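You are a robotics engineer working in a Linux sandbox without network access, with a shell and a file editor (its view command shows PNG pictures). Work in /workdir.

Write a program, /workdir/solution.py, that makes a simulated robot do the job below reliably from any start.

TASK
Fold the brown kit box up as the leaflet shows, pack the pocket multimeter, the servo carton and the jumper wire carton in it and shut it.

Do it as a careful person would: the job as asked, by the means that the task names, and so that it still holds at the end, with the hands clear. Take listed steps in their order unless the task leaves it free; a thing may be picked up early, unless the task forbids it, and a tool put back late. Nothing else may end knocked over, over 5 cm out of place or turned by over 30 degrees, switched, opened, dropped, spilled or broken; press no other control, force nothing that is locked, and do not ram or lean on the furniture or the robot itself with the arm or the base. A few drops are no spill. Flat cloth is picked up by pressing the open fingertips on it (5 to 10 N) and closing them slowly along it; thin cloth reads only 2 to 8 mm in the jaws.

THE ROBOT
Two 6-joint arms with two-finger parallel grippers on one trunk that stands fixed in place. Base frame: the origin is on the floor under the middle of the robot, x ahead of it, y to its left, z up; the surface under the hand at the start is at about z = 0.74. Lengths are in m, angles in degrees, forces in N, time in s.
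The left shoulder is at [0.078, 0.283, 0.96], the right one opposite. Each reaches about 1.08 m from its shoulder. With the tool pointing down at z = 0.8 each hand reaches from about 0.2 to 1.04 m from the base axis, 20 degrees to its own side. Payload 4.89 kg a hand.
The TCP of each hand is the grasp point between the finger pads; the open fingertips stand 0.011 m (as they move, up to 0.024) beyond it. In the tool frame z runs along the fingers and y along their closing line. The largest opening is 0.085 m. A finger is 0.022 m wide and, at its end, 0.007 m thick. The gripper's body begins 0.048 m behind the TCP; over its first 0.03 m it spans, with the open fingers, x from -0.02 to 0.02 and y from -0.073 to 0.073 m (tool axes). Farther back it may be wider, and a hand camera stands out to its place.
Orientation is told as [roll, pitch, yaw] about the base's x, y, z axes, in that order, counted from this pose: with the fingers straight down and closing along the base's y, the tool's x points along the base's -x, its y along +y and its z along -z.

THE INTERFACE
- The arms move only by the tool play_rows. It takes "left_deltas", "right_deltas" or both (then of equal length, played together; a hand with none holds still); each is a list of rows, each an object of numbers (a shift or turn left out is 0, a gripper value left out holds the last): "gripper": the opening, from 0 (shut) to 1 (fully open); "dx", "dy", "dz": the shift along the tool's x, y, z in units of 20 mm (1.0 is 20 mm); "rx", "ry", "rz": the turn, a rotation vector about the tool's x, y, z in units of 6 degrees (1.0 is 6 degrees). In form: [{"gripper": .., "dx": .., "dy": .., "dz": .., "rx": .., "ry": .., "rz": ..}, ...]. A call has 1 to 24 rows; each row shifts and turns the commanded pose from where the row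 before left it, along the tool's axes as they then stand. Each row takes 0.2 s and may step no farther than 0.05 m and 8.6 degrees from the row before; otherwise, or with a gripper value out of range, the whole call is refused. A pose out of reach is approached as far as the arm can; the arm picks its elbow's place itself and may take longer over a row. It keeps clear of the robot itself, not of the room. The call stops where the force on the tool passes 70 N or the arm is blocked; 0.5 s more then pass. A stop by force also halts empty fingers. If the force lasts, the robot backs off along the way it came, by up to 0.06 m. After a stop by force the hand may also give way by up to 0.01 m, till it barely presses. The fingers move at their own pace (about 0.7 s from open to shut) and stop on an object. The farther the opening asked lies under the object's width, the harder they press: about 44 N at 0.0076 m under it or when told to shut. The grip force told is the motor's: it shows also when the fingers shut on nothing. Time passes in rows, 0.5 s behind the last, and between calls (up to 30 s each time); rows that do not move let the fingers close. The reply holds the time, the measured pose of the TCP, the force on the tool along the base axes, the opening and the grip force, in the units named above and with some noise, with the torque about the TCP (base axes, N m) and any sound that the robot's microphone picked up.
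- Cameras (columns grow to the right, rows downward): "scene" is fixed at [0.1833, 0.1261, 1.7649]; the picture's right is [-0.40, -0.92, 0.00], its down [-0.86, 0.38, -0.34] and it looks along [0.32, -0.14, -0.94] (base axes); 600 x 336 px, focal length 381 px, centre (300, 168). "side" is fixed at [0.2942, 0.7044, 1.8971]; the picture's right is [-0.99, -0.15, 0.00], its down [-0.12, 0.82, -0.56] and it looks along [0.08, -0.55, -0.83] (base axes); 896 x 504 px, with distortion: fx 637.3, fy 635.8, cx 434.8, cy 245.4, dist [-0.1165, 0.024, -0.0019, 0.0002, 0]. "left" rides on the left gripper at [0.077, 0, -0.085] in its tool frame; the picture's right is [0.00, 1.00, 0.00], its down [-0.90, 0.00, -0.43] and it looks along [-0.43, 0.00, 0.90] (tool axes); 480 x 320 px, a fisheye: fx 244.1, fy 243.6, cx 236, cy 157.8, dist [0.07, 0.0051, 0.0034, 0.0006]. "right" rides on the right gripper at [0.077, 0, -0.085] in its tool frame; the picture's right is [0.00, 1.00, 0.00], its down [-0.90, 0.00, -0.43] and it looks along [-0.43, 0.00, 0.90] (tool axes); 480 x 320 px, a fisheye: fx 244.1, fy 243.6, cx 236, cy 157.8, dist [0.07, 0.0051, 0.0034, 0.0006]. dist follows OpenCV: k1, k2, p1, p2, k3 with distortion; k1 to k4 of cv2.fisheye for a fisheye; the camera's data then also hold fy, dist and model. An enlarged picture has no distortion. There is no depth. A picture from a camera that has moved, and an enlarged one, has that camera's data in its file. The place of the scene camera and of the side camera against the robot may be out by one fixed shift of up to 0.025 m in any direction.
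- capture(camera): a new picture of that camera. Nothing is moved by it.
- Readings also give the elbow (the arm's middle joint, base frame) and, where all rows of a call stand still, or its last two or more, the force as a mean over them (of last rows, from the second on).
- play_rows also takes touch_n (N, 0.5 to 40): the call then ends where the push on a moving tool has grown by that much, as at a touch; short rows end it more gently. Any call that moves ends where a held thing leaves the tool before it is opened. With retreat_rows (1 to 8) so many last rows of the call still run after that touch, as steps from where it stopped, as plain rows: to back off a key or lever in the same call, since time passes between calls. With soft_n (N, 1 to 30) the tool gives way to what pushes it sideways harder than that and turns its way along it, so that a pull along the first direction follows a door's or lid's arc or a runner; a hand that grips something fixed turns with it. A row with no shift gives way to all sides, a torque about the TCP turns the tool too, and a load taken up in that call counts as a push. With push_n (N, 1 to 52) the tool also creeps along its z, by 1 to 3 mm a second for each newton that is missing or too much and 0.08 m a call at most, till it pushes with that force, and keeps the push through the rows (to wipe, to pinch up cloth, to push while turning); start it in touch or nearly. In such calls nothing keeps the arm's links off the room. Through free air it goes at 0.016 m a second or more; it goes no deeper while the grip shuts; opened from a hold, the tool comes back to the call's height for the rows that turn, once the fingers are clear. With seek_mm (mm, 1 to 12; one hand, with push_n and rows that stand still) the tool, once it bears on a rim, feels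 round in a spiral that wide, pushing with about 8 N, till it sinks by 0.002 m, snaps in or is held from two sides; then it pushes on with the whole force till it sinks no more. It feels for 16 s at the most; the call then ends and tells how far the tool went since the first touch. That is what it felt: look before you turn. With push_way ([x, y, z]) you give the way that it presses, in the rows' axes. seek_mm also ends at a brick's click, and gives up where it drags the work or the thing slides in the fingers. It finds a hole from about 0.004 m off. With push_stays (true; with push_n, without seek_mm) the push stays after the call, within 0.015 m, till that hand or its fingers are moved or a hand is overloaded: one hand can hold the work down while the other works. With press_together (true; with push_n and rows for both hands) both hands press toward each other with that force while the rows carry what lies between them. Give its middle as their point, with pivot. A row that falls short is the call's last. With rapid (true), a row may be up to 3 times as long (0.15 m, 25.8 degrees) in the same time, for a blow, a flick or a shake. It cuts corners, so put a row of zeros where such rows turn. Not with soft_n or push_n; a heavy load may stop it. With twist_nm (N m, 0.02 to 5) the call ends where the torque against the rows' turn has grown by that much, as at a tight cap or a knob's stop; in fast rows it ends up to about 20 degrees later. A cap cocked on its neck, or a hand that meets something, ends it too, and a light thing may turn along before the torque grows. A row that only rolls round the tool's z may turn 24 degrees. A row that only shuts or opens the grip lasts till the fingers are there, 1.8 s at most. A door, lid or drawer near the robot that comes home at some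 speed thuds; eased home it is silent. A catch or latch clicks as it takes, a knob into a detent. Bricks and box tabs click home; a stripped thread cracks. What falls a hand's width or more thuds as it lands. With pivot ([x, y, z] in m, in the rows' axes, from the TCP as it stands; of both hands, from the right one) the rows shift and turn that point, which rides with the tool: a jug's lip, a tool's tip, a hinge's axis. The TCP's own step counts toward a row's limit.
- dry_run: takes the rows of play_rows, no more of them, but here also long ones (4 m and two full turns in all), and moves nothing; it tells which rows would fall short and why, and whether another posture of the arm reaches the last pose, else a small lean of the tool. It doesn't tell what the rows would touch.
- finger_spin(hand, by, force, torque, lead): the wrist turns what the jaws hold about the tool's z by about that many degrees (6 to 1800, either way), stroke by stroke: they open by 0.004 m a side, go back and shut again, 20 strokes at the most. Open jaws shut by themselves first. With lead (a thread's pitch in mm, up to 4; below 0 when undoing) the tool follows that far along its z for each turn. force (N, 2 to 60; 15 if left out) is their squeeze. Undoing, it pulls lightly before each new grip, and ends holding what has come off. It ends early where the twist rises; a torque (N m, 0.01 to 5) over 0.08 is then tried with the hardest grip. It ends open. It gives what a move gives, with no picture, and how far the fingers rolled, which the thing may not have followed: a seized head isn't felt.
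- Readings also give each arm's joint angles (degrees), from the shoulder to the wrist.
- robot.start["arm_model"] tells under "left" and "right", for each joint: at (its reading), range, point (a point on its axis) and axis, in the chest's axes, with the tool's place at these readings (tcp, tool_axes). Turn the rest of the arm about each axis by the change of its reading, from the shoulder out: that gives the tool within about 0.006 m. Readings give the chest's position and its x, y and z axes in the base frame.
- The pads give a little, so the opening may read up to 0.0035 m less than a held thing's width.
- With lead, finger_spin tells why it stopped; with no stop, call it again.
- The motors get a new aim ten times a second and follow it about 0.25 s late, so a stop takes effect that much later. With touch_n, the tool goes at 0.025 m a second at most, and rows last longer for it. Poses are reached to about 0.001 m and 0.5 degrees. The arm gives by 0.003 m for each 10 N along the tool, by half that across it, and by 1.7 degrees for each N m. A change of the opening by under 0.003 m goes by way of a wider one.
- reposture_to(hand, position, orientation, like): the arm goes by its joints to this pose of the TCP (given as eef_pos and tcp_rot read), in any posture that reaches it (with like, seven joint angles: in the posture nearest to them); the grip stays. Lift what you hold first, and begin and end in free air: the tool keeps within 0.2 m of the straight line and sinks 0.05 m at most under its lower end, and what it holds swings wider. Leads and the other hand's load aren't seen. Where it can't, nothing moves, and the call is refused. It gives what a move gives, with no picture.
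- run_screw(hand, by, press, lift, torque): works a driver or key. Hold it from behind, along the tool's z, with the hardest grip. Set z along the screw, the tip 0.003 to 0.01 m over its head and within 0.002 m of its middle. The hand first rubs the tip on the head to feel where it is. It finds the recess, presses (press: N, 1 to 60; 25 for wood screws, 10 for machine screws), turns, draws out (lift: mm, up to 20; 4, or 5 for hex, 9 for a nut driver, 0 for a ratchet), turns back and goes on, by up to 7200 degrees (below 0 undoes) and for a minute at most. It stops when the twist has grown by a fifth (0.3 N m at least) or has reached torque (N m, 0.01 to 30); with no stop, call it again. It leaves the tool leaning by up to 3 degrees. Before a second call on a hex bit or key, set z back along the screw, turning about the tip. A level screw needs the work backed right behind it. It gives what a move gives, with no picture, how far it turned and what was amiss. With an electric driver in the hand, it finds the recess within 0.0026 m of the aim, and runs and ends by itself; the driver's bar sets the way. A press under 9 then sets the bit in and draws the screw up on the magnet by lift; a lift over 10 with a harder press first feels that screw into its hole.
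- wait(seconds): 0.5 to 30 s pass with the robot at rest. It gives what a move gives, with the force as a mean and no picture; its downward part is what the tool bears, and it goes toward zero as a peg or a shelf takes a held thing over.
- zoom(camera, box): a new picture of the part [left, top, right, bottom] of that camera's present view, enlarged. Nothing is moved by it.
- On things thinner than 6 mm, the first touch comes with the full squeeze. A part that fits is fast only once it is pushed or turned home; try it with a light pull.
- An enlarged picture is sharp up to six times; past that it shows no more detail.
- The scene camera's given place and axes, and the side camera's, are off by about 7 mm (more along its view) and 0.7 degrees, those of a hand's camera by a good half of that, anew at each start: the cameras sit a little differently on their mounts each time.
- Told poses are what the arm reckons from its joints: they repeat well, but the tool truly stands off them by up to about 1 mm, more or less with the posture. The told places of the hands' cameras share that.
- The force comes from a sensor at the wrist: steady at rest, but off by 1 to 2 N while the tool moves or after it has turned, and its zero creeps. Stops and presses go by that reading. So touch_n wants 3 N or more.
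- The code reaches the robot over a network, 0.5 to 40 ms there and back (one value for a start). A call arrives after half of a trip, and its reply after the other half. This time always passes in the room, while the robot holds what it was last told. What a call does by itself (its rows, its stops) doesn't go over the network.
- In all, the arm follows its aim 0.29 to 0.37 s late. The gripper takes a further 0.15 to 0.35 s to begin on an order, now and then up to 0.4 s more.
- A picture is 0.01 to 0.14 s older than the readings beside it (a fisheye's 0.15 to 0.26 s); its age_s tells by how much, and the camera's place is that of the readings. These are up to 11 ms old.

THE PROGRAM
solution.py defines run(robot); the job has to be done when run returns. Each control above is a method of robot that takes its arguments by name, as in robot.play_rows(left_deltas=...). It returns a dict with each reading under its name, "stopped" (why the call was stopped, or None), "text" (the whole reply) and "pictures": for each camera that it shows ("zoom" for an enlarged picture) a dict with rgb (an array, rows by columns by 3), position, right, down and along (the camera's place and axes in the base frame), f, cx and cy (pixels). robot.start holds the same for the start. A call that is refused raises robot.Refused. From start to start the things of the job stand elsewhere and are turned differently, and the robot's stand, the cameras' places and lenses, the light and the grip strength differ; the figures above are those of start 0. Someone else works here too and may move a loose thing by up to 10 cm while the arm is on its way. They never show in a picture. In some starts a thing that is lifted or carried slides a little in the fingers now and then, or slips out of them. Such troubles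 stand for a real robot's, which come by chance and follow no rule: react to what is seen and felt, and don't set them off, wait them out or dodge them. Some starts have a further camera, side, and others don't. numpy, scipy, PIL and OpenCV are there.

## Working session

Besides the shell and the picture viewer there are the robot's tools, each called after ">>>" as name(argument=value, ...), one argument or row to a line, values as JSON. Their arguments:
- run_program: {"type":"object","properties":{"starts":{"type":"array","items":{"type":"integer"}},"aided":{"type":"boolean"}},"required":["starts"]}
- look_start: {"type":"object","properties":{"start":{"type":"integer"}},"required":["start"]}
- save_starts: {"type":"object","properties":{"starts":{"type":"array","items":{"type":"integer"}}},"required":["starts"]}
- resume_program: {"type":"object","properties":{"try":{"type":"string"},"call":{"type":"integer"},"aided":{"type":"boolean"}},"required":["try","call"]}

Start 0 reads:
time_s: 0.0
left_eef_pos: [0.5966, 0.3532, 1.0547]
left_tcp_rot: [0.0, 0.0, -0.1]
left_wrist_force: [0.0, 0.0, 0.0]
left_ft_torque: [0.0, 0.0, 0.0]
left_width: 0.085
left_gripper_force: 0.0
left_joint angles: [-7.3, 5.6, 0.0, 97.1, 102.7, 90.0, -7.3]
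left_elbow: [0.102, 0.4182, 1.3829]
right_eef_pos: [0.7265, -0.2789, 0.9838]
right_tcp_rot: [0.0, 0.0, 0.0]
right_wrist_force: [0.0, 0.0, 0.0]
right_ft_torque: [0.0, 0.0, 0.0]
right_width: 0.085
right_gripper_force: 0.1
right_joint angles: [0.6, 27.0, 0.0, 79.8, 106.8, 90.0, 0.6]
right_elbow: [0.2522, -0.411, 1.3391]
chest position: [0.0, 0.0001, 0.9601]
chest axes: [[1.0, -0.0004, 0.0], [0.0004, 1.0, 0.0], [0.0, 0.0, 1.0]]
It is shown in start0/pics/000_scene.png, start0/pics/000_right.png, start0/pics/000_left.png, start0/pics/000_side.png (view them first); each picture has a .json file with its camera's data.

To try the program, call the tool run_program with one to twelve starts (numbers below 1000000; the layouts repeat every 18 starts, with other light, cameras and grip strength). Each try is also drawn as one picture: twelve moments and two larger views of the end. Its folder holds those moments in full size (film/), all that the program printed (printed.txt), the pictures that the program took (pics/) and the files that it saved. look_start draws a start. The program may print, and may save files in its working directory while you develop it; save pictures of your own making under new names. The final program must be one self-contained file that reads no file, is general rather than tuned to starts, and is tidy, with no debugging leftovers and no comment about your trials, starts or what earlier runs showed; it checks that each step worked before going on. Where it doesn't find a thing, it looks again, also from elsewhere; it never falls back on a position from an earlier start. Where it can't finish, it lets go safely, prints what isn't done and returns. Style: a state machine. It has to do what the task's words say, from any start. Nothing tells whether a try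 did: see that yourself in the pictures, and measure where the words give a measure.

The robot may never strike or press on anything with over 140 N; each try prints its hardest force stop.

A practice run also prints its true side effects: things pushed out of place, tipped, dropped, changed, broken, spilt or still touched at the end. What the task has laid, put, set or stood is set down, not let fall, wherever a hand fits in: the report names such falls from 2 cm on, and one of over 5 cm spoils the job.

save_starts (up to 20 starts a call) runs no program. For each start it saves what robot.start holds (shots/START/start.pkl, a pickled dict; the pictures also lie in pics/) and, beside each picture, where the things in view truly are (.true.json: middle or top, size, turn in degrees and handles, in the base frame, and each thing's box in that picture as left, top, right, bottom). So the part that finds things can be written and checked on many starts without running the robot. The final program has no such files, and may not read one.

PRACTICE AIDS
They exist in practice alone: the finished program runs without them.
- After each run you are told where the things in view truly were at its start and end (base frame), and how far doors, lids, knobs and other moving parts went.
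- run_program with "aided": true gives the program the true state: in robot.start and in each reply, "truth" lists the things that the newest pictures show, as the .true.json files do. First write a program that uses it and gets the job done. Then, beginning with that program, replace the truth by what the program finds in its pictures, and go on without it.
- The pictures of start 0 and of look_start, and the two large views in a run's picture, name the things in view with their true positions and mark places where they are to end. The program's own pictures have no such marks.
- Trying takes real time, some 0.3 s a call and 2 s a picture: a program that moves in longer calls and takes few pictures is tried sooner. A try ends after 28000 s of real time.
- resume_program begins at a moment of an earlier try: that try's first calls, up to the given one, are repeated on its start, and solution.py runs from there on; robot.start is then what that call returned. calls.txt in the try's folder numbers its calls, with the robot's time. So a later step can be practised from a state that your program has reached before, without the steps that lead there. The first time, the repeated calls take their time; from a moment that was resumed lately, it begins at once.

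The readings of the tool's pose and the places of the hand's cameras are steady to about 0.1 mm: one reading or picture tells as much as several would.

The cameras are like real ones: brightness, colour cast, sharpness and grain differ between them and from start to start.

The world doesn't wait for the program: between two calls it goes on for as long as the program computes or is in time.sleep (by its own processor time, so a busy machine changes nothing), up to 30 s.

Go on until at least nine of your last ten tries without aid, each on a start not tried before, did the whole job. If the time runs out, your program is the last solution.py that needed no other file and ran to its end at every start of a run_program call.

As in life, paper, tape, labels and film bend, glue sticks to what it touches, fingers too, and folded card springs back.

```bash
cd /workdir; ls -laR . | head -50; for f in start0/pics/*.json; do echo $f; cat $f; echo; done; nproc; free -g; python3 -c "import cv2, scipy, numpy; print(cv2.__version__, scipy.__version__, numpy.__version__)"
```

```text
.:
total 16
drwxr-xr-x  4 agent agent 4096 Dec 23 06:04 .
drwxr-xr-x 22 root  root  4096 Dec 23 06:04 ..
drwxr-xr-x  2 agent agent 4096 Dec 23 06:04 pics
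drwxr-xr-x  3 agent agent 4096 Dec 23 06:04 start0

./pics:
total 8
drwxr-xr-x 2 agent agent 4096 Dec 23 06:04 .
drwxr-xr-x 4 agent agent 4096 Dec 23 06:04 ..

./start0:
total 12
drwxr-xr-x 3 agent agent 4096 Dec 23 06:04 .
drwxr-xr-x 4 agent agent 4096 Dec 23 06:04 ..
drwxr-xr-x 2 agent agent 4096 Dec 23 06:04 pics

./start0/pics:
total 1284
drwxr-xr-x 2 agent agent   4096 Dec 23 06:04 .
drwxr-xr-x 3 agent agent   4096 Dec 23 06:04 ..
-rw-r--r-- 1 agent agent    268 Jan  1  1970 000_left.json
-rw-r--r-- 1 agent agent 229817 Jan  1  1970 000_left.png
-rw-r--r-- 1 agent agent    270 Jan  1  1970 000_right.json
-rw-r--r-- 1 agent agent 182644 Jan  1  1970 000_right.png
-rw-r--r-- 1 agent agent    199 Jan  1  1970 000_scene.json
-rw-r--r-- 1 agent agent 292308 Jan  1  1970 000_scene.png
-rw-r--r-- 1 agent agent    277 Jan  1  1970 000_side.json
-rw-r--r-- 1 agent agent 575272 Jan  1  1970 000_side.png
start0/pics/000_left.json
{"position": [0.5198, 0.3523, 1.1401], "right": [0.002, 1.0, -0.0013], "down": [0.9028, -0.0012, 0.4301], "along": [0.4301, -0.002, -0.9028], "f": 244.1, "cx": 236.0, "cy": 157.8, "fy": 243.6, "dist": [0.07, 0.0051, 0.0034, 0.0006], "model": "fisheye", "age_s": 0.211}
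start0/pics/000_right.json
{"position": [0.6499, -0.2791, 1.0685], "right": [0.0002, 1.0, -0.0012], "down": [0.9028, 0.0004, 0.4302], "along": [0.4302, -0.0011, -0.9028], "f": 244.1, "cx": 236.0, "cy": 157.8, "fy": 243.6, "dist": [0.07, 0.0051, 0.0034, 0.0006], "model": "fisheye", "age_s": 0.244}
start0/pics/000_scene.json
{"position": [0.1833, 0.1261, 1.7649], "right": [-0.4018, -0.9157, 0.0], "down": [-0.8597, 0.3772, -0.3444], "along": [0.3154, -0.1384, -0.9388], "f": 380.8, "cx": 300.0, "cy": 168.0, "age_s": 0.121}
start0/pics/000_side.json
{"position": [0.2942, 0.7044, 1.8971], "right": [-0.9893, -0.1459, 0.0], "down": [-0.1209, 0.8194, -0.5604], "along": [0.0818, -0.5544, -0.8282], "f": 637.3, "cx": 434.8, "cy": 245.4, "fy": 635.8, "dist": [-0.1165, 0.024, -0.0019, 0.0002, 0], "model": "radial", "age_s": 0.113}
2
               total        used        free      shared  buff/cache   available
Mem:               3           0           3           0           0           3
Swap:              0           0           0
4.12.0 1.16.1 2.3.5
```

View /workdir/start0/pics/000_scene.png

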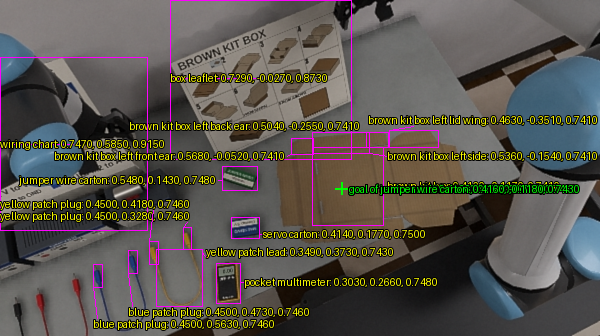

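View /workdir/start0/pics/000_side.png

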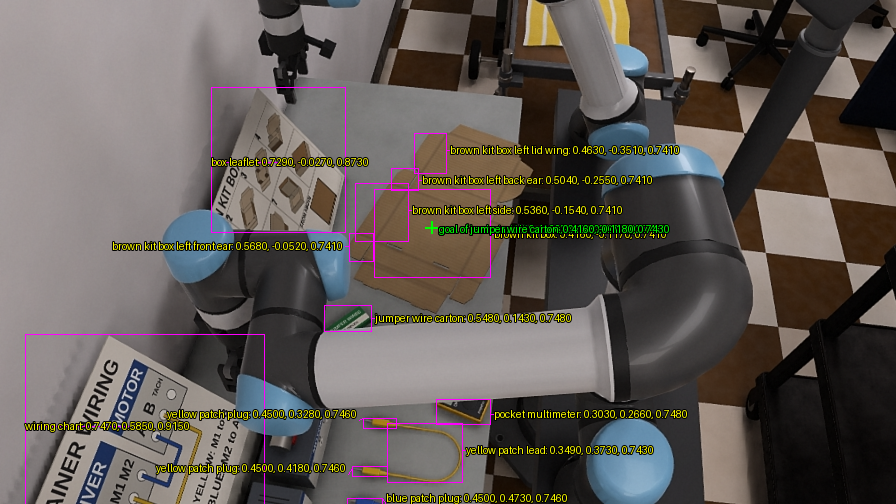

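View /workdir/start0/pics/000_left.png

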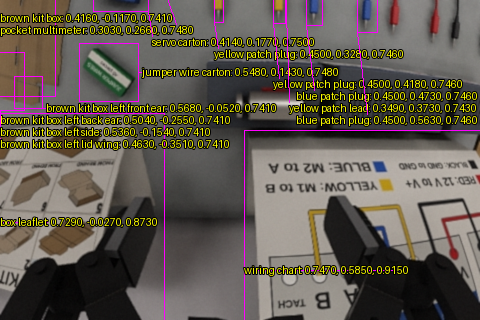

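View /workdir/start0/pics/000_right.png

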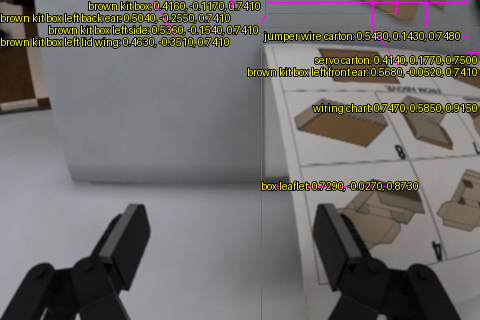

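>>> save_starts(
  starts=[0,1,2,3,4,5,6,7,8,9,10,11,12,13,14,15,16,17],
)

```text
shots/0: start.pkl, pics/000_scene.true.json, pics/000_right.true.json, pics/000_left.true.json, pics/000_side.true.json
shots/1: start.pkl, pics/000_scene.true.json, pics/000_right.true.json, pics/000_left.true.json, pics/000_side.true.json
shots/2: start.pkl, pics/000_scene.true.json, pics/000_right.true.json, pics/000_left.true.json, pics/000_side.true.json
shots/3: start.pkl, pics/000_scene.true.json, pics/000_right.true.json, pics/000_left.true.json, pics/000_side.true.json
shots/4: start.pkl, pics/000_scene.true.json, pics/000_right.true.json, pics/000_left.true.json, pics/000_side.true.json
shots/5: start.pkl, pics/000_scene.true.json, pics/000_right.true.json, pics/000_left.true.json, pics/000_side.true.json
shots/6: start.pkl, pics/000_scene.true.json, pics/000_right.true.json, pics/000_left.true.json, pics/000_side.true.json
shots/7: start.pkl, pics/000_scene.true.json, pics/000_right.true.json, pics/000_left.true.json, pics/000_side.true.json
shots/8: start.pkl, pics/000_scene.true.json, pics/000_right.true.json, pics/000_left.true.json, pics/000_side.true.json
shots/9: start.pkl, pics/000_scene.true.json, pics/000_right.true.json, pics/000_left.true.json, pics/000_side.true.json
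shots/10: start.pkl, pics/000_scene.true.json, pics/000_right.true.json, pics/000_left.true.json, pics/000_side.true.json
shots/11: start.pkl, pics/000_scene.true.json, pics/000_right.true.json, pics/000_left.true.json, pics/000_side.true.json
shots/12: start.pkl, pics/000_scene.true.json, pics/000_right.true.json, pics/000_left.true.json, pics/000_side.true.json
shots/13: start.pkl, pics/000_scene.true.json, pics/000_right.true.json, pics/000_left.true.json, pics/000_side.true.json
shots/14: start.pkl, pics/000_scene.true.json, pics/000_right.true.json, pics/000_left.true.json, pics/000_side.true.json
shots/15: start.pkl, pics/000_scene.true.json, pics/000_right.true.json, pics/000_left.true.json, pics/000_side.true.json
shots/16: start.pkl, pics/000_scene.true.json, pics/000_right.true.json, pics/000_left.true.json, pics/000_side.true.json
shots/17: start.pkl, pics/000_scene.true.json, pics/000_right.true.json, pics/000_left.true.json, pics/000_side.true.json
```

```bash
cd /workdir; cat > solution.py <<'EOF'
import pickle, numpy as np
from PIL import Image
def run(robot):
    s = robot.start
    print({k:(v if k not in ('pictures',) else list(v)) for k,v in s.items()})
    print([m for m in dir(robot) if not m.startswith('_')])
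    r = robot.zoom(camera="scene", box=[165,15,360,160])
    print(r['text'])
    r = robot.zoom(camera="scene", box=[170,40,270,110])
    r = robot.zoom(camera="scene", box=[250,10,350,90])
    r = robot.zoom(camera="scene", box=[180,80,280,150])
    r = robot.zoom(camera="scene", box=[255,60,355,130])
    r = robot.zoom(camera="scene", box=[265,115,475,265])
    r = robot.zoom(camera="side", box=[335,110,545,330])
EOF
```

```text
(no output)
```

>>> run_program(
  starts=[0],
  aided=true,
)

```text
start 0: the program ran to its end; ended at 0 s after 7 calls; force stops 0; side effects: none; picture: runs/002_start0/film.png
truly, at the start (base frame, m): brown kit box middle [0.416, -0.117, 0.741], turned 162.0 degrees; pocket multimeter middle [0.303, 0.266, 0.748], turned -105.0 degrees; brown kit box inside top [0.416, -0.118, 0.743], turned 162.0 degrees; servo carton middle [0.414, 0.177, 0.75], turned 75.0 degrees; jumper wire carton middle [0.548, 0.143, 0.748], turned -132.0 degrees; box leaflet middle [0.729, -0.027, 0.873], turned -87.0 degrees; brown kit box left back ear middle [0.504, -0.255, 0.741], turned to 0.0 degrees (shut 90.0, open 0.0); wiring chart middle [0.747, 0.585, 0.915], turned -90.0 degrees; brown kit box left side middle [0.536, -0.154, 0.741], turned to 0.0 degrees (shut 90.0, open 0.0); yellow patch plug middle [0.45, 0.328, 0.746], turned -90.0 degrees; yellow patch plug middle [0.45, 0.418, 0.746], turned -90.0 degrees; blue patch plug middle [0.45, 0.473, 0.746], turned -90.0 degrees; brown kit box left lid wing middle [0.463, -0.351, 0.741], turned to 0.0 degrees (shut 90.0, open 0.0); brown kit box left front ear middle [0.568, -0.052, 0.741], turned to -0.0 degrees (shut 90.0, open 0.0); yellow patch lead middle [0.349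, 0.373, 0.743]; blue patch plug middle [0.45, 0.563, 0.746], turned -90.0 degrees
truly, at the end (base frame, m): brown kit box middle [0.416, -0.117, 0.741], turned 162.0 degrees; pocket multimeter middle [0.303, 0.266, 0.748], turned -105.0 degrees; brown kit box inside top [0.416, -0.118, 0.743], turned 162.0 degrees; servo carton middle [0.414, 0.177, 0.75], turned 75.0 degrees; jumper wire carton middle [0.548, 0.143, 0.748], turned -132.0 degrees; box leaflet middle [0.729, -0.027, 0.873], turned -87.0 degrees; brown kit box left back ear middle [0.504, -0.255, 0.741], turned to 0.0 degrees (shut 90.0, open 0.0); wiring chart middle [0.747, 0.585, 0.915], turned -90.0 degrees; brown kit box left side middle [0.536, -0.154, 0.741], turned to 0.0 degrees (shut 90.0, open 0.0); yellow patch plug middle [0.45, 0.328, 0.746], turned -90.0 degrees; yellow patch plug middle [0.45, 0.418, 0.746], turned -90.0 degrees; blue patch plug middle [0.45, 0.473, 0.746], turned -90.0 degrees; brown kit box left lid wing middle [0.463, -0.351, 0.741], turned to 0.0 degrees (shut 90.0, open 0.0); brown kit box left front ear middle [0.568, -0.052, 0.741], turned to -0.0 degrees (shut 90.0, open 0.0); yellow patch lead middle [0.349, 0.373, 0.743]; blue patch plug middle [0.45, 0.563, 0.746], turned -90.0 degrees
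truly, parts that move: brown kit box left back ear turns from 90 (shut) to 0 (open) degrees: 0 at the start, 0 to 0 on the way, 0 at the end; brown kit box left side turns from 90 (shut) to 0 (open) degrees: 0 at the start, 0 to 0 on the way, 0 at the end; brown kit box left lid wing turns from 90 (shut) to 0 (open) degrees: 0 at the start, 0 to 0 on the way, 0 at the end; brown kit box left front ear turns from 90 (shut) to 0 (open) degrees: -0 at the start, -0 to -0 on the way, -0 at the end
74, 0.752]}, {'name': 'blue patch plug', 'centre': [0.45, 0.473, 0.746], 'size': [0.012, 0.012, 0.061], 'yaw': -90.0, 'tilt': 90, 'foot_top_z': [0.74, 0.752]}, {'name': 'brown kit box left lid wing', 'centre': [0.463, -0.351, 0.741], 'handles': [[0.473, -0.366, 0.741]], 'moves': 'turns', 'axis': [-0.3, -0.95, 0.0], 'pivot': [0.446, -0.343, 0.741], 'now': 0.0, 'shut_open': [90.0, 0.0]}, {'name': 'brown kit box left front ear', 'centre': [0.568, -0.052, 0.741], 'handles': [[0.566, -0.027, 0.741]], 'moves': 'turns', 'axis': [0.95, -0.3, 0.0], 'pivot': [0.56, -0.08, 0.741], 'now': -0.0, 'shut_open': [90.0, 0.0]}, {'name': 'yellow patch lead', 'centre': [0.349, 0.373, 0.743], 'corners': [[0.307, 0.342, 0.742], [0.419, 0.328, 0.746], [0.419, 0.418, 0.746], [0.307, 0.404, 0.742]], 'top_z': 0.746}, {'name': 'blue patch plug', 'centre': [0.45, 0.563, 0.746], 'size': [0.012, 0.012, 0.061], 'yaw': -90.0, 'tilt': 90, 'foot_top_z': [0.74, 0.752]}], 'pictures': ['scene', 'right', 'left', 'side'], 'arm_model': {'left': {'at': [-7.3, 5.57, 0.0, 97.14, 102.71, 89.98, -7.35], 'range': [[-170.0, 170.0], [-95.0, 112.0], [0.0, 0.0], [2.0, 164.0], [-66.0, 273.0], [-170.0, 170.0], [-175.0, 175.0]], 'point': [[0.06, 0.42, 0.0], [0.0775, 0.2831, 0.0], [0.0775, 0.2831, 0.0], [0.1018, 0.4183, 0.423], [0.4811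, 0.4669, 0.3367], [0.4972, 0.3409, 0.3367], [0.5964, 0.3536, 0.2367]], 'axis': [[0.0, 0.0, -1.0], [-0.127, 0.9919, 0.0], [0.0, 0.0, 0.0], [-0.127, 0.9919, 0.0], [0.127, -0.9919, 0.0], [0.9919, 0.127, 0.0], [0.0, 0.0003, 1.0]], 'slides': [False, False, False, False, False, False, False], 'tcp': [0.5964, 0.3535, 0.0947], 'tool_axes': [[-1.0, 0.0009, 0.0], [0.0009, 1.0, -0.0003], [0.0, -0.0003, -1.0]]}, 'right': {'at': [0.64, 26.97, 0.0, 79.78, 106.76, 90.01, 0.62], 'range': [[-170.0, 170.0], [-95.0, 112.0], [0.0, 0.0], [2.0, 164.0], [-66.0, 273.0], [-170.0, 170.0], [-175.0, 175.0]], 'point': [[0.06, -0.42, 0.0], [0.0585, -0.282, 0.0], [0.0585, -0.282, 0.0], [0.2526, -0.4109, 0.3788], [0.628, -0.4067, 0.2658], [0.6266, -0.2797, 0.2658], [0.7266, -0.2786, 0.1659]], 'axis': [[0.0, 0.0, 1.0], [-0.0111, 0.9999, 0.0], [0.0, 0.0, 0.0], [-0.0111, 0.9999, 0.0], [0.0111, -0.9999, 0.0], [-0.9999, -0.0111, -0.0002], [0.0002, -0.0002, -1.0]], 'slides': [False, False, False, False, False, False, False], 'tcp': [0.7266, -0.2786, 0.0238], 'tool_axes': [[-1.0, -0.0004, -0.0002], [-0.0004, 1.0, -0.0002], [0.0002, -0.0002, -1.0]]}}}
['Refused', 'start']
2.32 times; it has an f, cx and cy of its own
```

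```bash
cd /workdir; ls -R runs | head -60; cat runs/002_start0/calls.txt; head -c 6000 runs/002_start0/printed.txt; echo; cat shots/0/pics/000_scene.true.json
```

```text
runs:
002_start0

runs/002_start0:
calls.txt
film
film.png
pics
printed.txt
solution.py

runs/002_start0/film:
00_0s.png
01_0s.png
02_0s.png
03_0s.png
04_0s.png
05_0s.png
06_0s.png
07_0s.png
08_0s.png
09_0s.png
10_0s.png
11_0s.png

runs/002_start0/pics:
000_left.json
000_left.png
000_right.json
000_right.png
000_scene.json
000_scene.png
000_side.json
000_side.png
001_zoom.json
001_zoom.png
002_zoom.json
002_zoom.png
003_zoom.json
003_zoom.png
004_zoom.json
004_zoom.png
005_zoom.json
005_zoom.png
006_zoom.json
006_zoom.png
007_zoom.json
007_zoom.png
1 0.1 s zoom
2 0.1 s zoom
3 0.2 s zoom
4 0.2 s zoom
5 0.2 s zoom
6 0.3 s zoom
7 0.3 s zoom
{'stopped': None, 'text': 'time_s: 0.0\nleft_eef_pos: [0.5966, 0.3532, 1.0547]\nleft_tcp_rot: [0.0, 0.0, -0.1]\nleft_wrist_force: [0.0, 0.0, 0.0]\nleft_ft_torque: [0.0, 0.0, 0.0]\nleft_width: 0.085\nleft_gripper_force: 0.0\nleft_joint angles: [-7.3, 5.6, 0.0, 97.1, 102.7, 90.0, -7.3]\nleft_elbow: [0.102, 0.4182, 1.3829]\nright_eef_pos: [0.7265, -0.2789, 0.9838]\nright_tcp_rot: [0.0, 0.0, 0.0]\nright_wrist_force: [0.0, 0.0, 0.0]\nright_ft_torque: [0.0, 0.0, 0.0]\nright_width: 0.085\nright_gripper_force: 0.1\nright_joint angles: [0.6, 27.0, 0.0, 79.8, 106.8, 90.0, 0.6]\nright_elbow: [0.2522, -0.411, 1.3391]\nchest position: [0.0, 0.0001, 0.9601]\nchest axes: [[1.0, -0.0004, 0.0], [0.0004, 1.0, 0.0], [0.0, 0.0, 1.0]]', 'time_s': 0.0, 'left_eef_pos': [0.5966, 0.3532, 1.0547], 'left_tcp_rot': [0.0, 0.0, -0.1], 'left_wrist_force': [0.0, 0.0, 0.0], 'left_ft_torque': [0.0, 0.0, 0.0], 'left_width': 0.085, 'left_gripper_force': 0.0, 'left_joint angles': [-7.3, 5.6, 0.0, 97.1, 102.7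, 90.0, -7.3], 'left_elbow': [0.102, 0.4182, 1.3829], 'right_eef_pos': [0.7265, -0.2789, 0.9838], 'right_tcp_rot': [0.0, 0.0, 0.0], 'right_wrist_force': [0.0, 0.0, 0.0], 'right_ft_torque': [0.0, 0.0, 0.0], 'right_width': 0.085, 'right_gripper_force': 0.1, 'right_joint angles': [0.6, 27.0, 0.0, 79.8, 106.8, 90.0, 0.6], 'right_elbow': [0.2522, -0.411, 1.3391], 'chest position': [0.0, 0.0001, 0.9601], 'chest axes': [[1.0, -0.0004, 0.0], [0.0004, 1.0, 0.0], [0.0, 0.0, 1.0]], 'truth': [{'name': 'brown kit box', 'centre': [0.416, -0.117, 0.741], 'size': [0.203, 0.163, 0.003], 'yaw': 162.0, 'tilt': 0, 'foot_top_z': [0.74, 0.743]}, {'name': 'pocket multimeter', 'centre': [0.303, 0.266, 0.748], 'size': [0.054, 0.09, 0.017], 'yaw': -105.0, 'tilt': 0, 'foot_top_z': [0.74, 0.757]}, {'name': 'brown kit box inside', 'top': [0.416, -0.118, 0.743], 'size': [0.176, 0.126], 'yaw': 162.0}, {'name': 'servo carton', 'centre': [0.414, 0.177, 0.75], 'size': [0.066, 0.044, 0.021], 'yaw': 75.0, 'tilt': 0, 'foot_top_z': [0.74, 0.761]}, {'name': 'jumper wire carton', 'centre': [0.548, 0.143, 0.748], 'size': [0.086, 0.038, 0.017], 'yaw': -132.0, 'tilt': 0, 'foot_top_z': [0.74, 0.757]}, {'name': 'box leaflet', 'centre': [0.729, -0.027, 0.873], 'size': [0.42, 0.193, 0.265], 'yaw': -87.0, 'tilt': 0, 'foot_top_z': [0.74, 1.005]}, {'name': 'brown kit box left back ear', 'centre': [0.504, -0.255, 0.741], 'handles': [[0.489, -0.271, 0.741]], 'moves': 'turns', 'axis': [-0.95, 0.3, 0.0], 'pivot': [0.513, -0.229, 0.741], 'now': 0.0, 'shut_open': [90.0, 0.0]}, {'name': 'wiring chart', 'centre': [0.747, 0.585, 0.915], 'size': [0.42, 0.183, 0.35], 'yaw': -90.0, 'tilt': 0, 'foot_top_z': [0.74, 1.09]}, {'name': 'brown kit box left side', 'centre': [0.536, -0.154, 0.741], 'moves': 'turns', 'axis': [-0.3, -0.95, 0.0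], 'pivot': [0.513, -0.147, 0.741], 'now': 0.0, 'shut_open': [90.0, 0.0]}, {'name': 'yellow patch plug', 'centre': [0.45, 0.328, 0.746], 'size': [0.012, 0.012, 0.061], 'yaw': -90.0, 'tilt': 90, 'foot_top_z': [0.74, 0.752]}, {'name': 'yellow patch plug', 'centre': [0.45, 0.418, 0.746], 'size': [0.012, 0.012, 0.061], 'yaw': -90.0, 'tilt': 90, 'foot_top_z': [0.74, 0.752]}, {'name': 'blue patch plug', 'centre': [0.45, 0.473, 0.746], 'size': [0.012, 0.012, 0.061], 'yaw': -90.0, 'tilt': 90, 'foot_top_z': [0.74, 0.752]}, {'name': 'brown kit box left lid wing', 'centre': [0.463, -0.351, 0.741], 'handles': [[0.473, -0.366, 0.741]], 'moves': 'turns', 'axis': [-0.3, -0.95, 0.0], 'pivot': [0.446, -0.343, 0.741], 'now': 0.0, 'shut_open': [90.0, 0.0]}, {'name': 'brown kit box left front ear', 'centre': [0.568, -0.052, 0.741], 'handles': [[0.566, -0.027, 0.741]], 'moves': 'turns', 'axis': [0.95, -0.3, 0.0], 'pivot': [0.56, -0.08, 0.741], 'now': -0.0, 'shut_open': [90.0, 0.0]}, {'name': 'yellow patch lead', 'centre': [0.349, 0.373, 0.743], 'corners': [[0.307, 0.342, 0.742], [0.419, 0.328, 0.746], [0.419, 0.418, 0.746], [0.307, 0.404, 0.742]], 'top_z': 0.746}, {'name': 'blue patch plug', 'centre': [0.45, 0.563, 0.746], 'size': [0.012, 0.012, 0.061], 'yaw': -90.0, 'tilt': 90, 'foot_top_z': [0.74, 0.752]}], 'pictures': ['scene', 'right', 'left', 'side'], 'arm_model': {'left': {'at': [-7.3, 5.57, 0.0, 97.14, 102.71, 89.98, -7.35], 'range': [[-170.0, 170.0], [-95.0, 112.0], [0.0, 0.0], [2.0, 164.0], [-66.0, 273.0], [-170.0, 170.0], [-175.0, 175.0]], 'point': [[0.06, 0.42, 0.0], [0.0775, 0.2831, 0.0], [0.0775, 0.2831, 0.0], [0.1018, 0.4183, 0.423], [0.4811, 0.4669, 0.3367], [0.4972, 0.3409, 0.3367], [0.5964, 0.3536, 0.2367]], 'axis': [[0.0, 0.0, -1.0], [-0.127, 0.9919, 0.0], [0.0, 0.0, 0.0],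 [-0.127, 0.9919, 0.0], [0.127, -0.9919, 0.0], [0.9919, 0.127, 0.0], [0.0, 0.0003, 1.0]], 'slides': [False, False, False, False, False, False, False], 'tcp': [0.5964, 0.3535, 0.0947], 'tool_axes': [[-1.0, 0.0009, 0.0], [0.0009, 1.0, -0.0003], [0.0, -0.0003, -1.0]]}, 'right': {'at': [0.64, 26.97, 0.0, 79.78, 106.76, 90.01, 0.62], 'range': [[-170.0, 170.0], [-95.0, 112.0], [0.0, 0.0], [2.0, 164.0], [-66.0, 273.0], [-170.0, 170.0], [-175.0, 175.0]], 'point': [[0.06, -0.42, 0.0], [0.0585, -0.282, 0.0], [0.0585, -0.282, 0.0], [0.2526, -0.4109, 0.3788], [0.628, -0.4067, 0.2658], [0.6266, -0.2797, 0.2658], [0.7266, -0.2786, 0.1659]], 'axis': [[0.0, 0.0, 1.0], [-0.0111, 0.9999, 0.0], [0.0, 0.0, 0.0], [-0.0111, 0.9999, 0.0], [0.0111, -0.9999, 0.0], [-0.9999, -0.0111, -0.0002], [0.0002, -0.0002, -1.0]], 'slides': [False, False, False, False, False, False, False], 'tcp': [0.7266, -0.2786, 0.0238], 'tool_axes': [[-1.0, -0.0004, -0.0002], [-0.0004, 1.0, -0.0002], [0.0002, -0.0002, -1.0]]}}}
['Refused', 'start']
2.32 times; it has an f, cx and cy of its own

{"time_s": 0.0, "things": [{"name": "brown kit box", "centre": [0.416, -0.117, 0.741], "size": [0.203, 0.163, 0.003], "yaw": 162.0, "tilt": 0, "foot_top_z": [0.74, 0.743], "box": [312, 147, 383, 225]}, {"name": "pocket multimeter", "centre": [0.303, 0.266, 0.748], "size": [0.054, 0.09, 0.017], "yaw": -105.0, "tilt": 0, "foot_top_z": [0.74, 0.757], "box": [216, 263, 240, 303]}, {"name": "brown kit box inside", "top": [0.416, -0.118, 0.743], "size": [0.176, 0.126], "yaw": 162.0}, {"name": "servo carton", "centre": [0.414, 0.177, 0.75], "size": [0.066, 0.044, 0.021], "yaw": 75.0, "tilt": 0, "foot_top_z": [0.74, 0.761], "box": [231, 217, 259, 238]}, {"name": "jumper wire carton", "centre": [0.548, 0.143, 0.748], "size": [0.086, 0.038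, 0.017], "yaw": -132.0, "tilt": 0, "foot_top_z": [0.74, 0.757], "box": [222, 166, 257, 190]}, {"name": "box leaflet", "centre": [0.729, -0.027, 0.873], "size": [0.42, 0.193, 0.265], "yaw": -87.0, "tilt": 0, "foot_top_z": [0.74, 1.005], "box": [170, 0, 351, 159]}, {"name": "brown kit box left back ear", "centre": [0.504, -0.255, 0.741], "handles": [[0.489, -0.271, 0.741]], "moves": "turns", "axis": [-0.95, 0.3, 0.0], "pivot": [0.513, -0.229, 0.741], "now": 0.0, "shut_open": [90.0, 0.0], "box": [366, 132, 388, 147]}, {"name": "wiring chart", "centre": [0.747, 0.585, 0.915], "size": [0.42, 0.183, 0.35], "yaw": -90.0, "tilt": 0, "foot_top_z": [0.74, 1.09], "box": [0, 57, 147, 230]}, {"name": "brown kit box left side", "centre": [0.536, -0.154, 0.741], "moves": "turns", "axis": [-0.3, -0.95, 0.0], "pivot": [0.513, -0.147, 0.741], "now": 0.0, "shut_open": [90.0, 0.0], "box": [312, 132, 369, 153]}, {"name": "yellow patch plug", "centre": [0.45, 0.328, 0.746], "size": [0.012, 0.012, 0.061], "yaw": -90.0, "tilt": 90, "foot_top_z": [0.74, 0.752], "box": [183, 227, 191, 249]}, {"name": "yellow patch plug", "centre": [0.45, 0.418, 0.746], "size": [0.012, 0.012, 0.061], "yaw": -90.0, "tilt": 90, "foot_top_z": [0.74, 0.752], "box": [149, 241, 158, 264]}, {"name": "blue patch plug", "centre": [0.45, 0.473, 0.746], "size": [0.012, 0.012, 0.061], "yaw": -90.0, "tilt": 90, "foot_top_z": [0.74, 0.752], "box": [128, 250, 137, 273]}, {"name": "brown kit box left lid wing", "centre": [0.463, -0.351, 0.741], "handles": [[0.473, -0.366, 0.741]], "moves": "turns", "axis": [-0.3, -0.95, 0.0], "pivot": [0.446, -0.343, 0.741], "now": 0.0, "shut_open": [90.0, 0.0], "box": [389, 130, 438, 147]}, {"name": "brown kit box left front ear", "centre": [0.568, -0.052, 0.741], "handles": [[0.566, -0.027, 0.741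]], "moves": "turns", "axis": [0.95, -0.3, 0.0], "pivot": [0.56, -0.08, 0.741], "now": -0.0, "shut_open": [90.0, 0.0], "box": [291, 138, 313, 154]}, {"name": "yellow patch lead", "centre": [0.349, 0.373, 0.743], "corners": [[0.307, 0.342, 0.742], [0.419, 0.328, 0.746], [0.419, 0.418, 0.746], [0.307, 0.404, 0.742]], "top_z": 0.746, "box": [156, 249, 202, 306]}, {"name": "blue patch plug", "centre": [0.45, 0.563, 0.746], "size": [0.012, 0.012, 0.061], "yaw": -90.0, "tilt": 90, "foot_top_z": [0.74, 0.752], "box": [93, 264, 102, 287]}]}
```

View /workdir/runs/002_start0/pics/001_zoom.png

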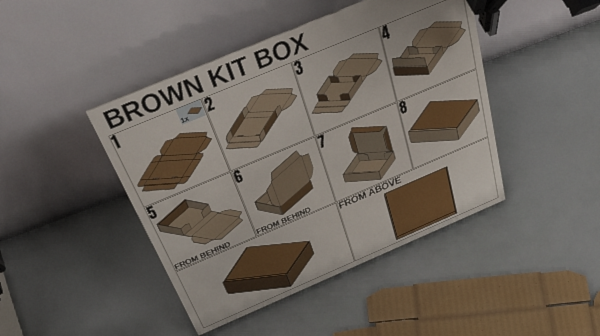

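View /workdir/runs/002_start0/pics/006_zoom.png

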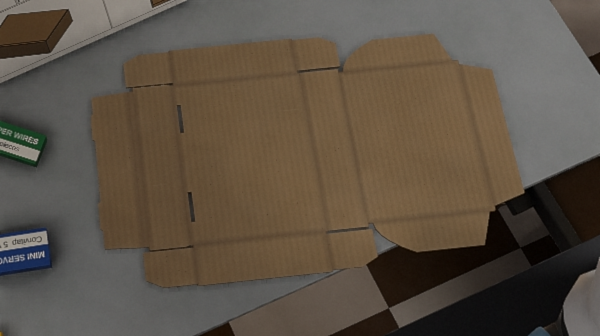

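View /workdir/runs/002_start0/pics/007_zoom.png

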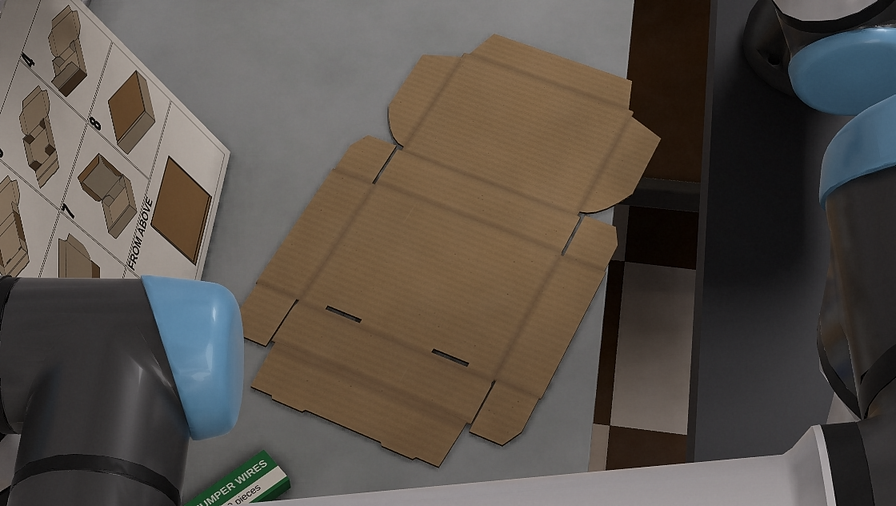

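```bash
cd /workdir; cat > /tmp/a.py <<'EOF'
import json, glob, pickle
from PIL import Image
ims=[]
for s in range(18):
    st=pickle.load(open(f'shots/{s}/start.pkl','rb'))
    th={}
    for f in glob.glob(f'shots/{s}/pics/*.true.json'):
        for t in json.load(open(f))['things']:
            th[t['name']]=t
    print(s, list(st['pictures']), st['left_eef_pos'], st['right_eef_pos'], st['chest position'])
    for n in th:
        if n in ('brown kit box','pocket multimeter','servo carton','jumper wire carton','box leaflet','wiring chart','brown kit box inside'):
            t=th[n]; print('    ',n,t.get('centre',t.get('top')),t.get('size'),t.get('yaw'))
    print('     others', [n for n in th if n not in ('brown kit box','pocket multimeter','servo carton','jumper wire carton','box leaflet','wiring chart','brown kit box inside')])
    ims.append(Image.fromarray(st['pictures']['scene']['rgb']))
for k in range(2):
    W=Image.new('RGB',(1800,336*3))
    for i in range(9):
        W.paste(ims[k*9+i],((i%3)*600,(i//3)*336))
    W.save(f'/tmp/m{k}.png')
im=Image.open('runs/002_start0/pics/002_zoom.png'); print(im.size)
W=Image.new('RGB',(1200,336*2))
for i in range(4):
    W.paste(Image.open(f'runs/002_start0/pics/00{i+2}_zoom.png'),((i%2)*600,(i//2)*336))
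W.resize((1800,1008),Image.LANCZOS).save('/tmp/leaf.png')
EOF
python3 /tmp/a.py
```

```text
0 ['scene', 'right', 'left', 'side'] [0.5966, 0.3532, 1.0547] [0.7265, -0.2789, 0.9838] [0.0, 0.0001, 0.9601]
     brown kit box [0.416, -0.117, 0.741] [0.203, 0.163, 0.003] 162.0
     pocket multimeter [0.303, 0.266, 0.748] [0.054, 0.09, 0.017] -105.0
     brown kit box inside [0.416, -0.118, 0.743] [0.176, 0.126] 162.0
     servo carton [0.414, 0.177, 0.75] [0.066, 0.044, 0.021] 75.0
     jumper wire carton [0.548, 0.143, 0.748] [0.086, 0.038, 0.017] -132.0
     box leaflet [0.729, -0.027, 0.873] [0.42, 0.193, 0.265] -87.0
     wiring chart [0.747, 0.585, 0.915] [0.42, 0.183, 0.35] -90.0
     others ['brown kit box left back ear', 'brown kit box left side', 'yellow patch plug', 'blue patch plug', 'brown kit box left lid wing', 'brown kit box left front ear', 'yellow patch lead']
1 ['scene', 'right', 'left', 'side'] [0.6515, 0.3357, 1.0482] [0.5456, -0.2617, 0.9877] [0.0, 0.0001, 0.9602]
     brown kit box [0.419, -0.158, 0.741] [0.203, 0.163, 0.003] -179.0
     pocket multimeter [0.335, 0.196, 0.748] [0.054, 0.09, 0.017] -55.0
     brown kit box inside [0.419, -0.159, 0.743] [0.176, 0.126] -179.0
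     servo carton [0.467, 0.133, 0.75] [0.066, 0.044, 0.021] -90.0
     jumper wire carton [0.609, 0.196, 0.748] [0.086, 0.038, 0.017] -159.0
     wiring chart [0.747, 0.535, 0.915] [0.42, 0.183, 0.35] -90.0
     box leaflet [0.718, -0.078, 0.873] [0.42, 0.193, 0.265] -96.0
     others ['brown kit box left back ear', 'brown kit box left lid wing', 'brown kit box left side', 'brown kit box back wall', 'brown kit box lid', 'brown kit box left front ear', 'brown kit box lid flap', 'brown kit box front wall', 'brown kit box right back ear']
2 ['scene', 'right', 'left', 'side'] [0.5988, 0.4022, 1.056] [0.5644, -0.1866, 1.0707] [-0.0002, 0.0002, 0.96]
     brown kit box [0.382, -0.068, 0.741] [0.203, 0.163, 0.003] -161.0
     pocket multimeter [0.287, 0.152, 0.748] [0.054, 0.09, 0.017] 160.0
     brown kit box inside [0.383, -0.07, 0.743] [0.176, 0.126] -161.0
     servo carton [0.41, 0.188, 0.75] [0.066, 0.044, 0.021] -165.0
     jumper wire carton [0.512, 0.15, 0.748] [0.086, 0.038, 0.017] 125.0
     wiring chart [0.697, 0.585, 0.915] [0.42, 0.183, 0.35] -90.0
     box leaflet [0.695, -0.09, 0.873] [0.42, 0.193, 0.265] -90.0
     others ['brown kit box left lid wing', 'brown kit box left back ear', 'brown kit box lid', 'brown kit box back wall', 'yellow patch plug', 'brown kit box left side', 'blue patch plug', 'brown kit box lid flap']
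3 ['scene', 'right', 'left', 'side'] [0.5453, 0.1285, 1.0626] [0.5682, -0.2838, 1.006] [-0.0, 0.0, 0.9599]
     brown kit box [0.398, -0.194, 0.741] [0.203, 0.163, 0.003] 168.0
     pocket multimeter [0.301, 0.06, 0.748] [0.054, 0.09, 0.017] -98.0
     brown kit box inside [0.398, -0.196, 0.743] [0.176, 0.126] 168.0
     servo carton [0.4, 0.117, 0.75] [0.066, 0.044, 0.021] 111.0
     jumper wire carton [0.584, 0.049, 0.748] [0.086, 0.038, 0.017] 50.0
     box leaflet [0.677, -0.257, 0.873] [0.42, 0.193, 0.265] -89.0
     others ['brown kit box left side', 'brown kit box left back ear', 'brown kit box left front ear', 'brown kit box left lid wing', 'brown kit box back wall', 'brown kit box lid', 'brown kit box front wall', 'yellow patch plug', 'brown kit box wall top', 'brown kit box inner wall']
4 ['scene', 'right', 'left', 'side'] [0.5459, 0.1257, 0.9806] [0.5909, -0.3466, 1.0785] [0.0001, 0.0001, 0.9601]
     brown kit box [0.415, -0.209, 0.741] [0.203, 0.163, 0.003] 152.0
     pocket multimeter [0.326, 0.06, 0.748] [0.054, 0.09, 0.017] -15.0
     brown kit box inside [0.414, -0.21, 0.743] [0.176, 0.126] 152.0
     servo carton [0.41, 0.056, 0.75] [0.066, 0.044, 0.021] 103.0
     jumper wire carton [0.572, 0.022, 0.748] [0.086, 0.038, 0.017] -112.0
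     box leaflet [0.736, -0.315, 0.873] [0.42, 0.193, 0.265] -88.0
     others ['yellow patch plug', 'brown kit box inner wall', 'blue patch plug', 'yellow patch lead', 'brown kit box wall top', 'brown kit box front wall', 'brown kit box left side', 'brown kit box left back ear', 'brown kit box right front ear']
5 ['scene', 'right', 'left', 'side'] [0.6357, 0.248, 0.9777] [0.6796, -0.3397, 0.9808] [0.0001, -0.0002, 0.9601]
     brown kit box [0.377, -0.204, 0.741] [0.203, 0.163, 0.003] -161.0
     pocket multimeter [0.279, 0.069, 0.748] [0.054, 0.09, 0.017] 25.0
     brown kit box inside [0.378, -0.206, 0.743] [0.176, 0.126] -161.0
     servo carton [0.275, 0.176, 0.75] [0.066, 0.044, 0.021] 152.0
     jumper wire carton [0.49, 0.107, 0.748] [0.086, 0.038, 0.017] 42.0
     wiring chart [0.697, 0.485, 0.915] [0.42, 0.183, 0.35] -90.0
     box leaflet [0.676, -0.122, 0.873] [0.42, 0.193, 0.265] -85.0
     others ['brown kit box left lid wing', 'brown kit box left back ear', 'yellow patch plug', 'brown kit box lid', 'brown kit box left side', 'brown kit box lid flap', 'blue patch plug', 'brown kit box back wall']
6 ['scene', 'right', 'left', 'side'] [0.5956, 0.1395, 1.0752] [0.6832, -0.2796, 0.9875] [-0.0, -0.0001, 0.96]
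     brown kit box [0.452, -0.176, 0.741] [0.203, 0.163, 0.003] 165.0
     pocket multimeter [0.334, 0.115, 0.748] [0.054, 0.09, 0.017] 5.0
     brown kit box inside [0.452, -0.178, 0.743] [0.176, 0.126] 165.0
     servo carton [0.457, 0.09, 0.75] [0.066, 0.044, 0.021] -79.0
     jumper wire carton [0.563, 0.1, 0.748] [0.086, 0.038, 0.017] 11.0
     box leaflet [0.743, -0.167, 0.873] [0.42, 0.193, 0.265] -89.0
     others ['brown kit box left side', 'brown kit box left back ear', 'brown kit box left front ear', 'brown kit box left lid wing', 'brown kit box back wall', 'yellow patch plug', 'brown kit box front wall', 'brown kit box inner wall', 'brown kit box lid', 'brown kit box wall top']
7 ['scene', 'right', 'left', 'side'] [0.5269, 0.1925, 1.0625] [0.6002, -0.3125, 1.0009] [0.0, 0.0, 0.9599]
     brown kit box [0.46, -0.179, 0.741] [0.203, 0.163, 0.003] 174.0
     pocket multimeter [0.384, 0.159, 0.748] [0.054, 0.09, 0.017] 139.0
     brown kit box inside [0.46, -0.181, 0.743] [0.176, 0.126] 174.0
     servo carton [0.609, 0.143, 0.75] [0.066, 0.044, 0.021] 41.0
     jumper wire carton [0.505, 0.054, 0.748] [0.086, 0.038, 0.017] -5.0
     box leaflet [0.761, -0.156, 0.873] [0.42, 0.193, 0.265] -85.0
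     others ['brown kit box left back ear', 'brown kit box left lid wing', 'brown kit box left side', 'brown kit box back wall', 'brown kit box lid', 'yellow patch plug', 'brown kit box left front ear', 'yellow patch lead', 'brown kit box lid flap']
8 ['scene', 'right', 'left', 'side'] [0.5173, 0.3512, 1.0577] [0.5774, -0.2272, 0.9928] [0.0002, -0.0001, 0.9603]
     brown kit box [0.451, -0.09, 0.741] [0.203, 0.163, 0.003] 177.0
     pocket multimeter [0.452, 0.201, 0.748] [0.054, 0.09, 0.017] 61.0
     brown kit box inside [0.451, -0.092, 0.743] [0.176, 0.126] 177.0
     servo carton [0.714, 0.157, 0.75] [0.066, 0.044, 0.021] -145.0
     jumper wire carton [0.605, 0.152, 0.748] [0.086, 0.038, 0.017] -94.0
     box leaflet [0.779, -0.122, 0.873] [0.42, 0.193, 0.265] -93.0
     others ['brown kit box left back ear', 'brown kit box left lid wing', 'brown kit box left side', 'brown kit box back wall', 'brown kit box lid', 'yellow patch plug', 'blue patch plug', 'brown kit box lid flap', 'yellow patch lead']
9 ['scene', 'right', 'left', 'side'] [0.5282, 0.1872, 1.0616] [0.5372, -0.1601, 1.0442] [-0.0001, -0.0, 0.96]
     brown kit box [0.517, -0.127, 0.741] [0.203, 0.163, 0.003] 163.0
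     pocket multimeter [0.377, 0.155, 0.748] [0.054, 0.09, 0.017] -139.0
     brown kit box inside [0.516, -0.128, 0.743] [0.176, 0.126] 163.0
     servo carton [0.494, 0.126, 0.75] [0.066, 0.044, 0.021] -8.0
     jumper wire carton [0.611, 0.151, 0.748] [0.086, 0.038, 0.017] -15.0
     box leaflet [0.795, -0.19, 0.873] [0.42, 0.193, 0.265] -90.0
     others ['brown kit box back wall', 'brown kit box left side', 'yellow patch plug', 'brown kit box left back ear', 'brown kit box front wall', 'brown kit box right side', 'brown kit box wall top', 'brown kit box left front ear', 'brown kit box right back ear']
10 ['scene', 'right', 'left', 'side'] [0.551, 0.0996, 1.0686] [0.499, -0.3254, 1.0625] [0.0001, -0.0001, 0.9599]
     brown kit box [0.393, -0.267, 0.741] [0.203, 0.163, 0.003] 168.0
     pocket multimeter [0.377, 0.057, 0.748] [0.054, 0.09, 0.017] -162.0
     brown kit box inside [0.392, -0.269, 0.743] [0.176, 0.126] 168.0
     servo carton [0.535, -0.007, 0.75] [0.066, 0.044, 0.021] 76.0
     jumper wire carton [0.472, 0.096, 0.748] [0.086, 0.038, 0.017] -63.0
     box leaflet [0.694, -0.237, 0.873] [0.42, 0.193, 0.265] -90.0
     others ['brown kit box left side', 'brown kit box left back ear', 'brown kit box back wall', 'brown kit box left front ear', 'brown kit box left lid wing', 'yellow patch plug', 'brown kit box front wall', 'brown kit box wall top', 'brown kit box lid', 'brown kit box inner wall']
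11 ['scene', 'right', 'left', 'side'] [0.5274, 0.1894, 1.0499] [0.5586, -0.2707, 0.9873] [0.0001, -0.0002, 0.9599]
     brown kit box [0.472, -0.124, 0.741] [0.203, 0.163, 0.003] 177.0
     pocket multimeter [0.374, 0.138, 0.748] [0.054, 0.09, 0.017] 147.0
     brown kit box inside [0.471, -0.126, 0.743] [0.176, 0.126] 177.0
     servo carton [0.528, 0.122, 0.75] [0.066, 0.044, 0.021] 112.0
     jumper wire carton [0.658, 0.142, 0.748] [0.086, 0.038, 0.017] 7.0
     box leaflet [0.77, -0.169, 0.873] [0.42, 0.193, 0.265] -86.0
     others ['brown kit box left back ear', 'brown kit box left lid wing', 'brown kit box back wall', 'brown kit box lid', 'brown kit box left side', 'brown kit box lid flap', 'yellow patch plug', 'brown kit box right lid wing', 'brown kit box right back ear', 'brown kit box inner wall']
12 ['scene', 'right', 'left', 'side'] [0.6776, 0.2815, 0.981] [0.6192, -0.4127, 1.0814] [-0.0001, 0.0002, 0.96]
     brown kit box [0.407, -0.176, 0.741] [0.203, 0.163, 0.003] 156.0
     pocket multimeter [0.524, 0.15, 0.748] [0.054, 0.09, 0.017] -77.0
     brown kit box inside [0.406, -0.178, 0.743] [0.176, 0.126] 156.0
     servo carton [0.34, 0.07, 0.75] [0.066, 0.044, 0.021] 100.0
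     jumper wire carton [0.542, 0.041, 0.748] [0.086, 0.038, 0.017] 3.0
     wiring chart [0.747, 0.485, 0.915] [0.42, 0.183, 0.35] -90.0
     box leaflet [0.717, -0.173, 0.873] [0.42, 0.193, 0.265] -92.0
     others ['yellow patch plug', 'blue patch plug', 'brown kit box left back ear', 'brown kit box left lid wing', 'brown kit box left side', 'yellow patch lead', 'blue patch lead']
13 ['scene', 'right', 'left', 'side'] [0.6847, 0.3276, 1.0751] [0.6888, -0.3771, 0.995] [0.0, 0.0001, 0.9602]
     brown kit box [0.51, -0.166, 0.741] [0.203, 0.163, 0.003] 170.0
     pocket multimeter [0.378, 0.19, 0.748] [0.054, 0.09, 0.017] -130.0
     brown kit box inside [0.51, -0.167, 0.743] [0.176, 0.126] 170.0
     servo carton [0.505, 0.122, 0.75] [0.066, 0.044, 0.021] 179.0
     jumper wire carton [0.723, 0.144, 0.748] [0.086, 0.038, 0.017] -111.0
     box leaflet [0.781, -0.162, 0.873] [0.42, 0.193, 0.265] -93.0
     wiring chart [0.797, 0.535, 0.915] [0.42, 0.183, 0.35] -90.0
     others ['brown kit box left lid wing', 'brown kit box left back ear', 'brown kit box left side', 'brown kit box lid', 'brown kit box back wall', 'brown kit box lid flap', 'yellow patch plug', 'brown kit box left front ear']
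14 ['scene', 'right', 'left', 'side'] [0.554, 0.2998, 0.9739] [0.5955, -0.2396, 1.0605] [0.0001, -0.0001, 0.9598]
     brown kit box [0.347, -0.115, 0.741] [0.203, 0.163, 0.003] 178.0
     pocket multimeter [0.289, 0.16, 0.748] [0.054, 0.09, 0.017] 20.0
     brown kit box inside [0.347, -0.117, 0.743] [0.176, 0.126] 178.0
     servo carton [0.466, 0.079, 0.75] [0.066, 0.044, 0.021] -32.0
     jumper wire carton [0.449, 0.172, 0.748] [0.086, 0.038, 0.017] 17.0
     box leaflet [0.658, -0.251, 0.873] [0.42, 0.193, 0.265] -95.0
     wiring chart [0.697, 0.485, 0.915] [0.42, 0.183, 0.35] -90.0
     others ['yellow patch plug', 'blue patch plug', 'brown kit box left back ear', 'yellow patch lead', 'brown kit box left lid wing', 'brown kit box left side', 'blue patch lead']
15 ['scene', 'right', 'left', 'side'] [0.5456, 0.1277, 1.0183] [0.5528, -0.3682, 1.0826] [0.0001, 0.0, 0.9601]
     brown kit box [0.492, -0.223, 0.741] [0.203, 0.163, 0.003] -179.0
     pocket multimeter [0.377, 0.08, 0.748] [0.054, 0.09, 0.017] -177.0
     brown kit box inside [0.492, -0.225, 0.743] [0.176, 0.126] -179.0
     servo carton [0.453, 0.068, 0.75] [0.066, 0.044, 0.021] 74.0
     jumper wire carton [0.639, 0.026, 0.748] [0.086, 0.038, 0.017] 166.0
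     others ['yellow patch plug', 'yellow patch lead', 'blue patch plug', 'brown kit box inner wall', 'brown kit box back wall', 'brown kit box left back ear', 'brown kit box lid', 'brown kit box left lid wing', 'brown kit box wall top', 'brown kit box left front ear']
16 ['scene', 'right', 'left', 'side'] [0.5422, 0.1427, 1.0452] [0.6745, -0.2864, 1.0325] [0.0, -0.0002, 0.9601]
     brown kit box [0.413, -0.193, 0.741] [0.203, 0.163, 0.003] 169.0
     pocket multimeter [0.412, 0.141, 0.748] [0.054, 0.09, 0.017] -180.0
     brown kit box inside [0.412, -0.195, 0.743] [0.176, 0.126] 169.0
     servo carton [0.428, 0.055, 0.75] [0.066, 0.044, 0.021] -173.0
     jumper wire carton [0.535, 0.124, 0.748] [0.086, 0.038, 0.017] -118.0
     box leaflet [0.72, -0.101, 0.873] [0.42, 0.193, 0.265] -92.0
     others ['yellow patch plug', 'brown kit box left side', 'brown kit box left back ear', 'brown kit box left front ear', 'brown kit box inner wall', 'brown kit box left lid wing', 'brown kit box wall top', 'yellow patch lead', 'blue patch plug']
17 ['scene', 'right', 'left', 'side'] [0.5221, 0.2032, 1.0166] [0.5968, -0.2594, 1.0516] [0.0002, -0.0, 0.9601]
     brown kit box [0.456, -0.155, 0.741] [0.203, 0.163, 0.003] 175.0
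     pocket multimeter [0.342, 0.15, 0.748] [0.054, 0.09, 0.017] -134.0
     brown kit box inside [0.455, -0.156, 0.743] [0.176, 0.126] 175.0
     servo carton [0.476, 0.164, 0.75] [0.066, 0.044, 0.021] 120.0
     jumper wire carton [0.598, 0.186, 0.748] [0.086, 0.038, 0.017] -172.0
     box leaflet [0.744, -0.091, 0.873] [0.42, 0.193, 0.265] -89.0
     others ['yellow patch plug', 'brown kit box left back ear', 'brown kit box left side', 'brown kit box left lid wing', 'brown kit box inner wall', 'brown kit box back wall', 'yellow patch lead', 'blue patch plug', 'brown kit box wall top']
(600, 336)
```

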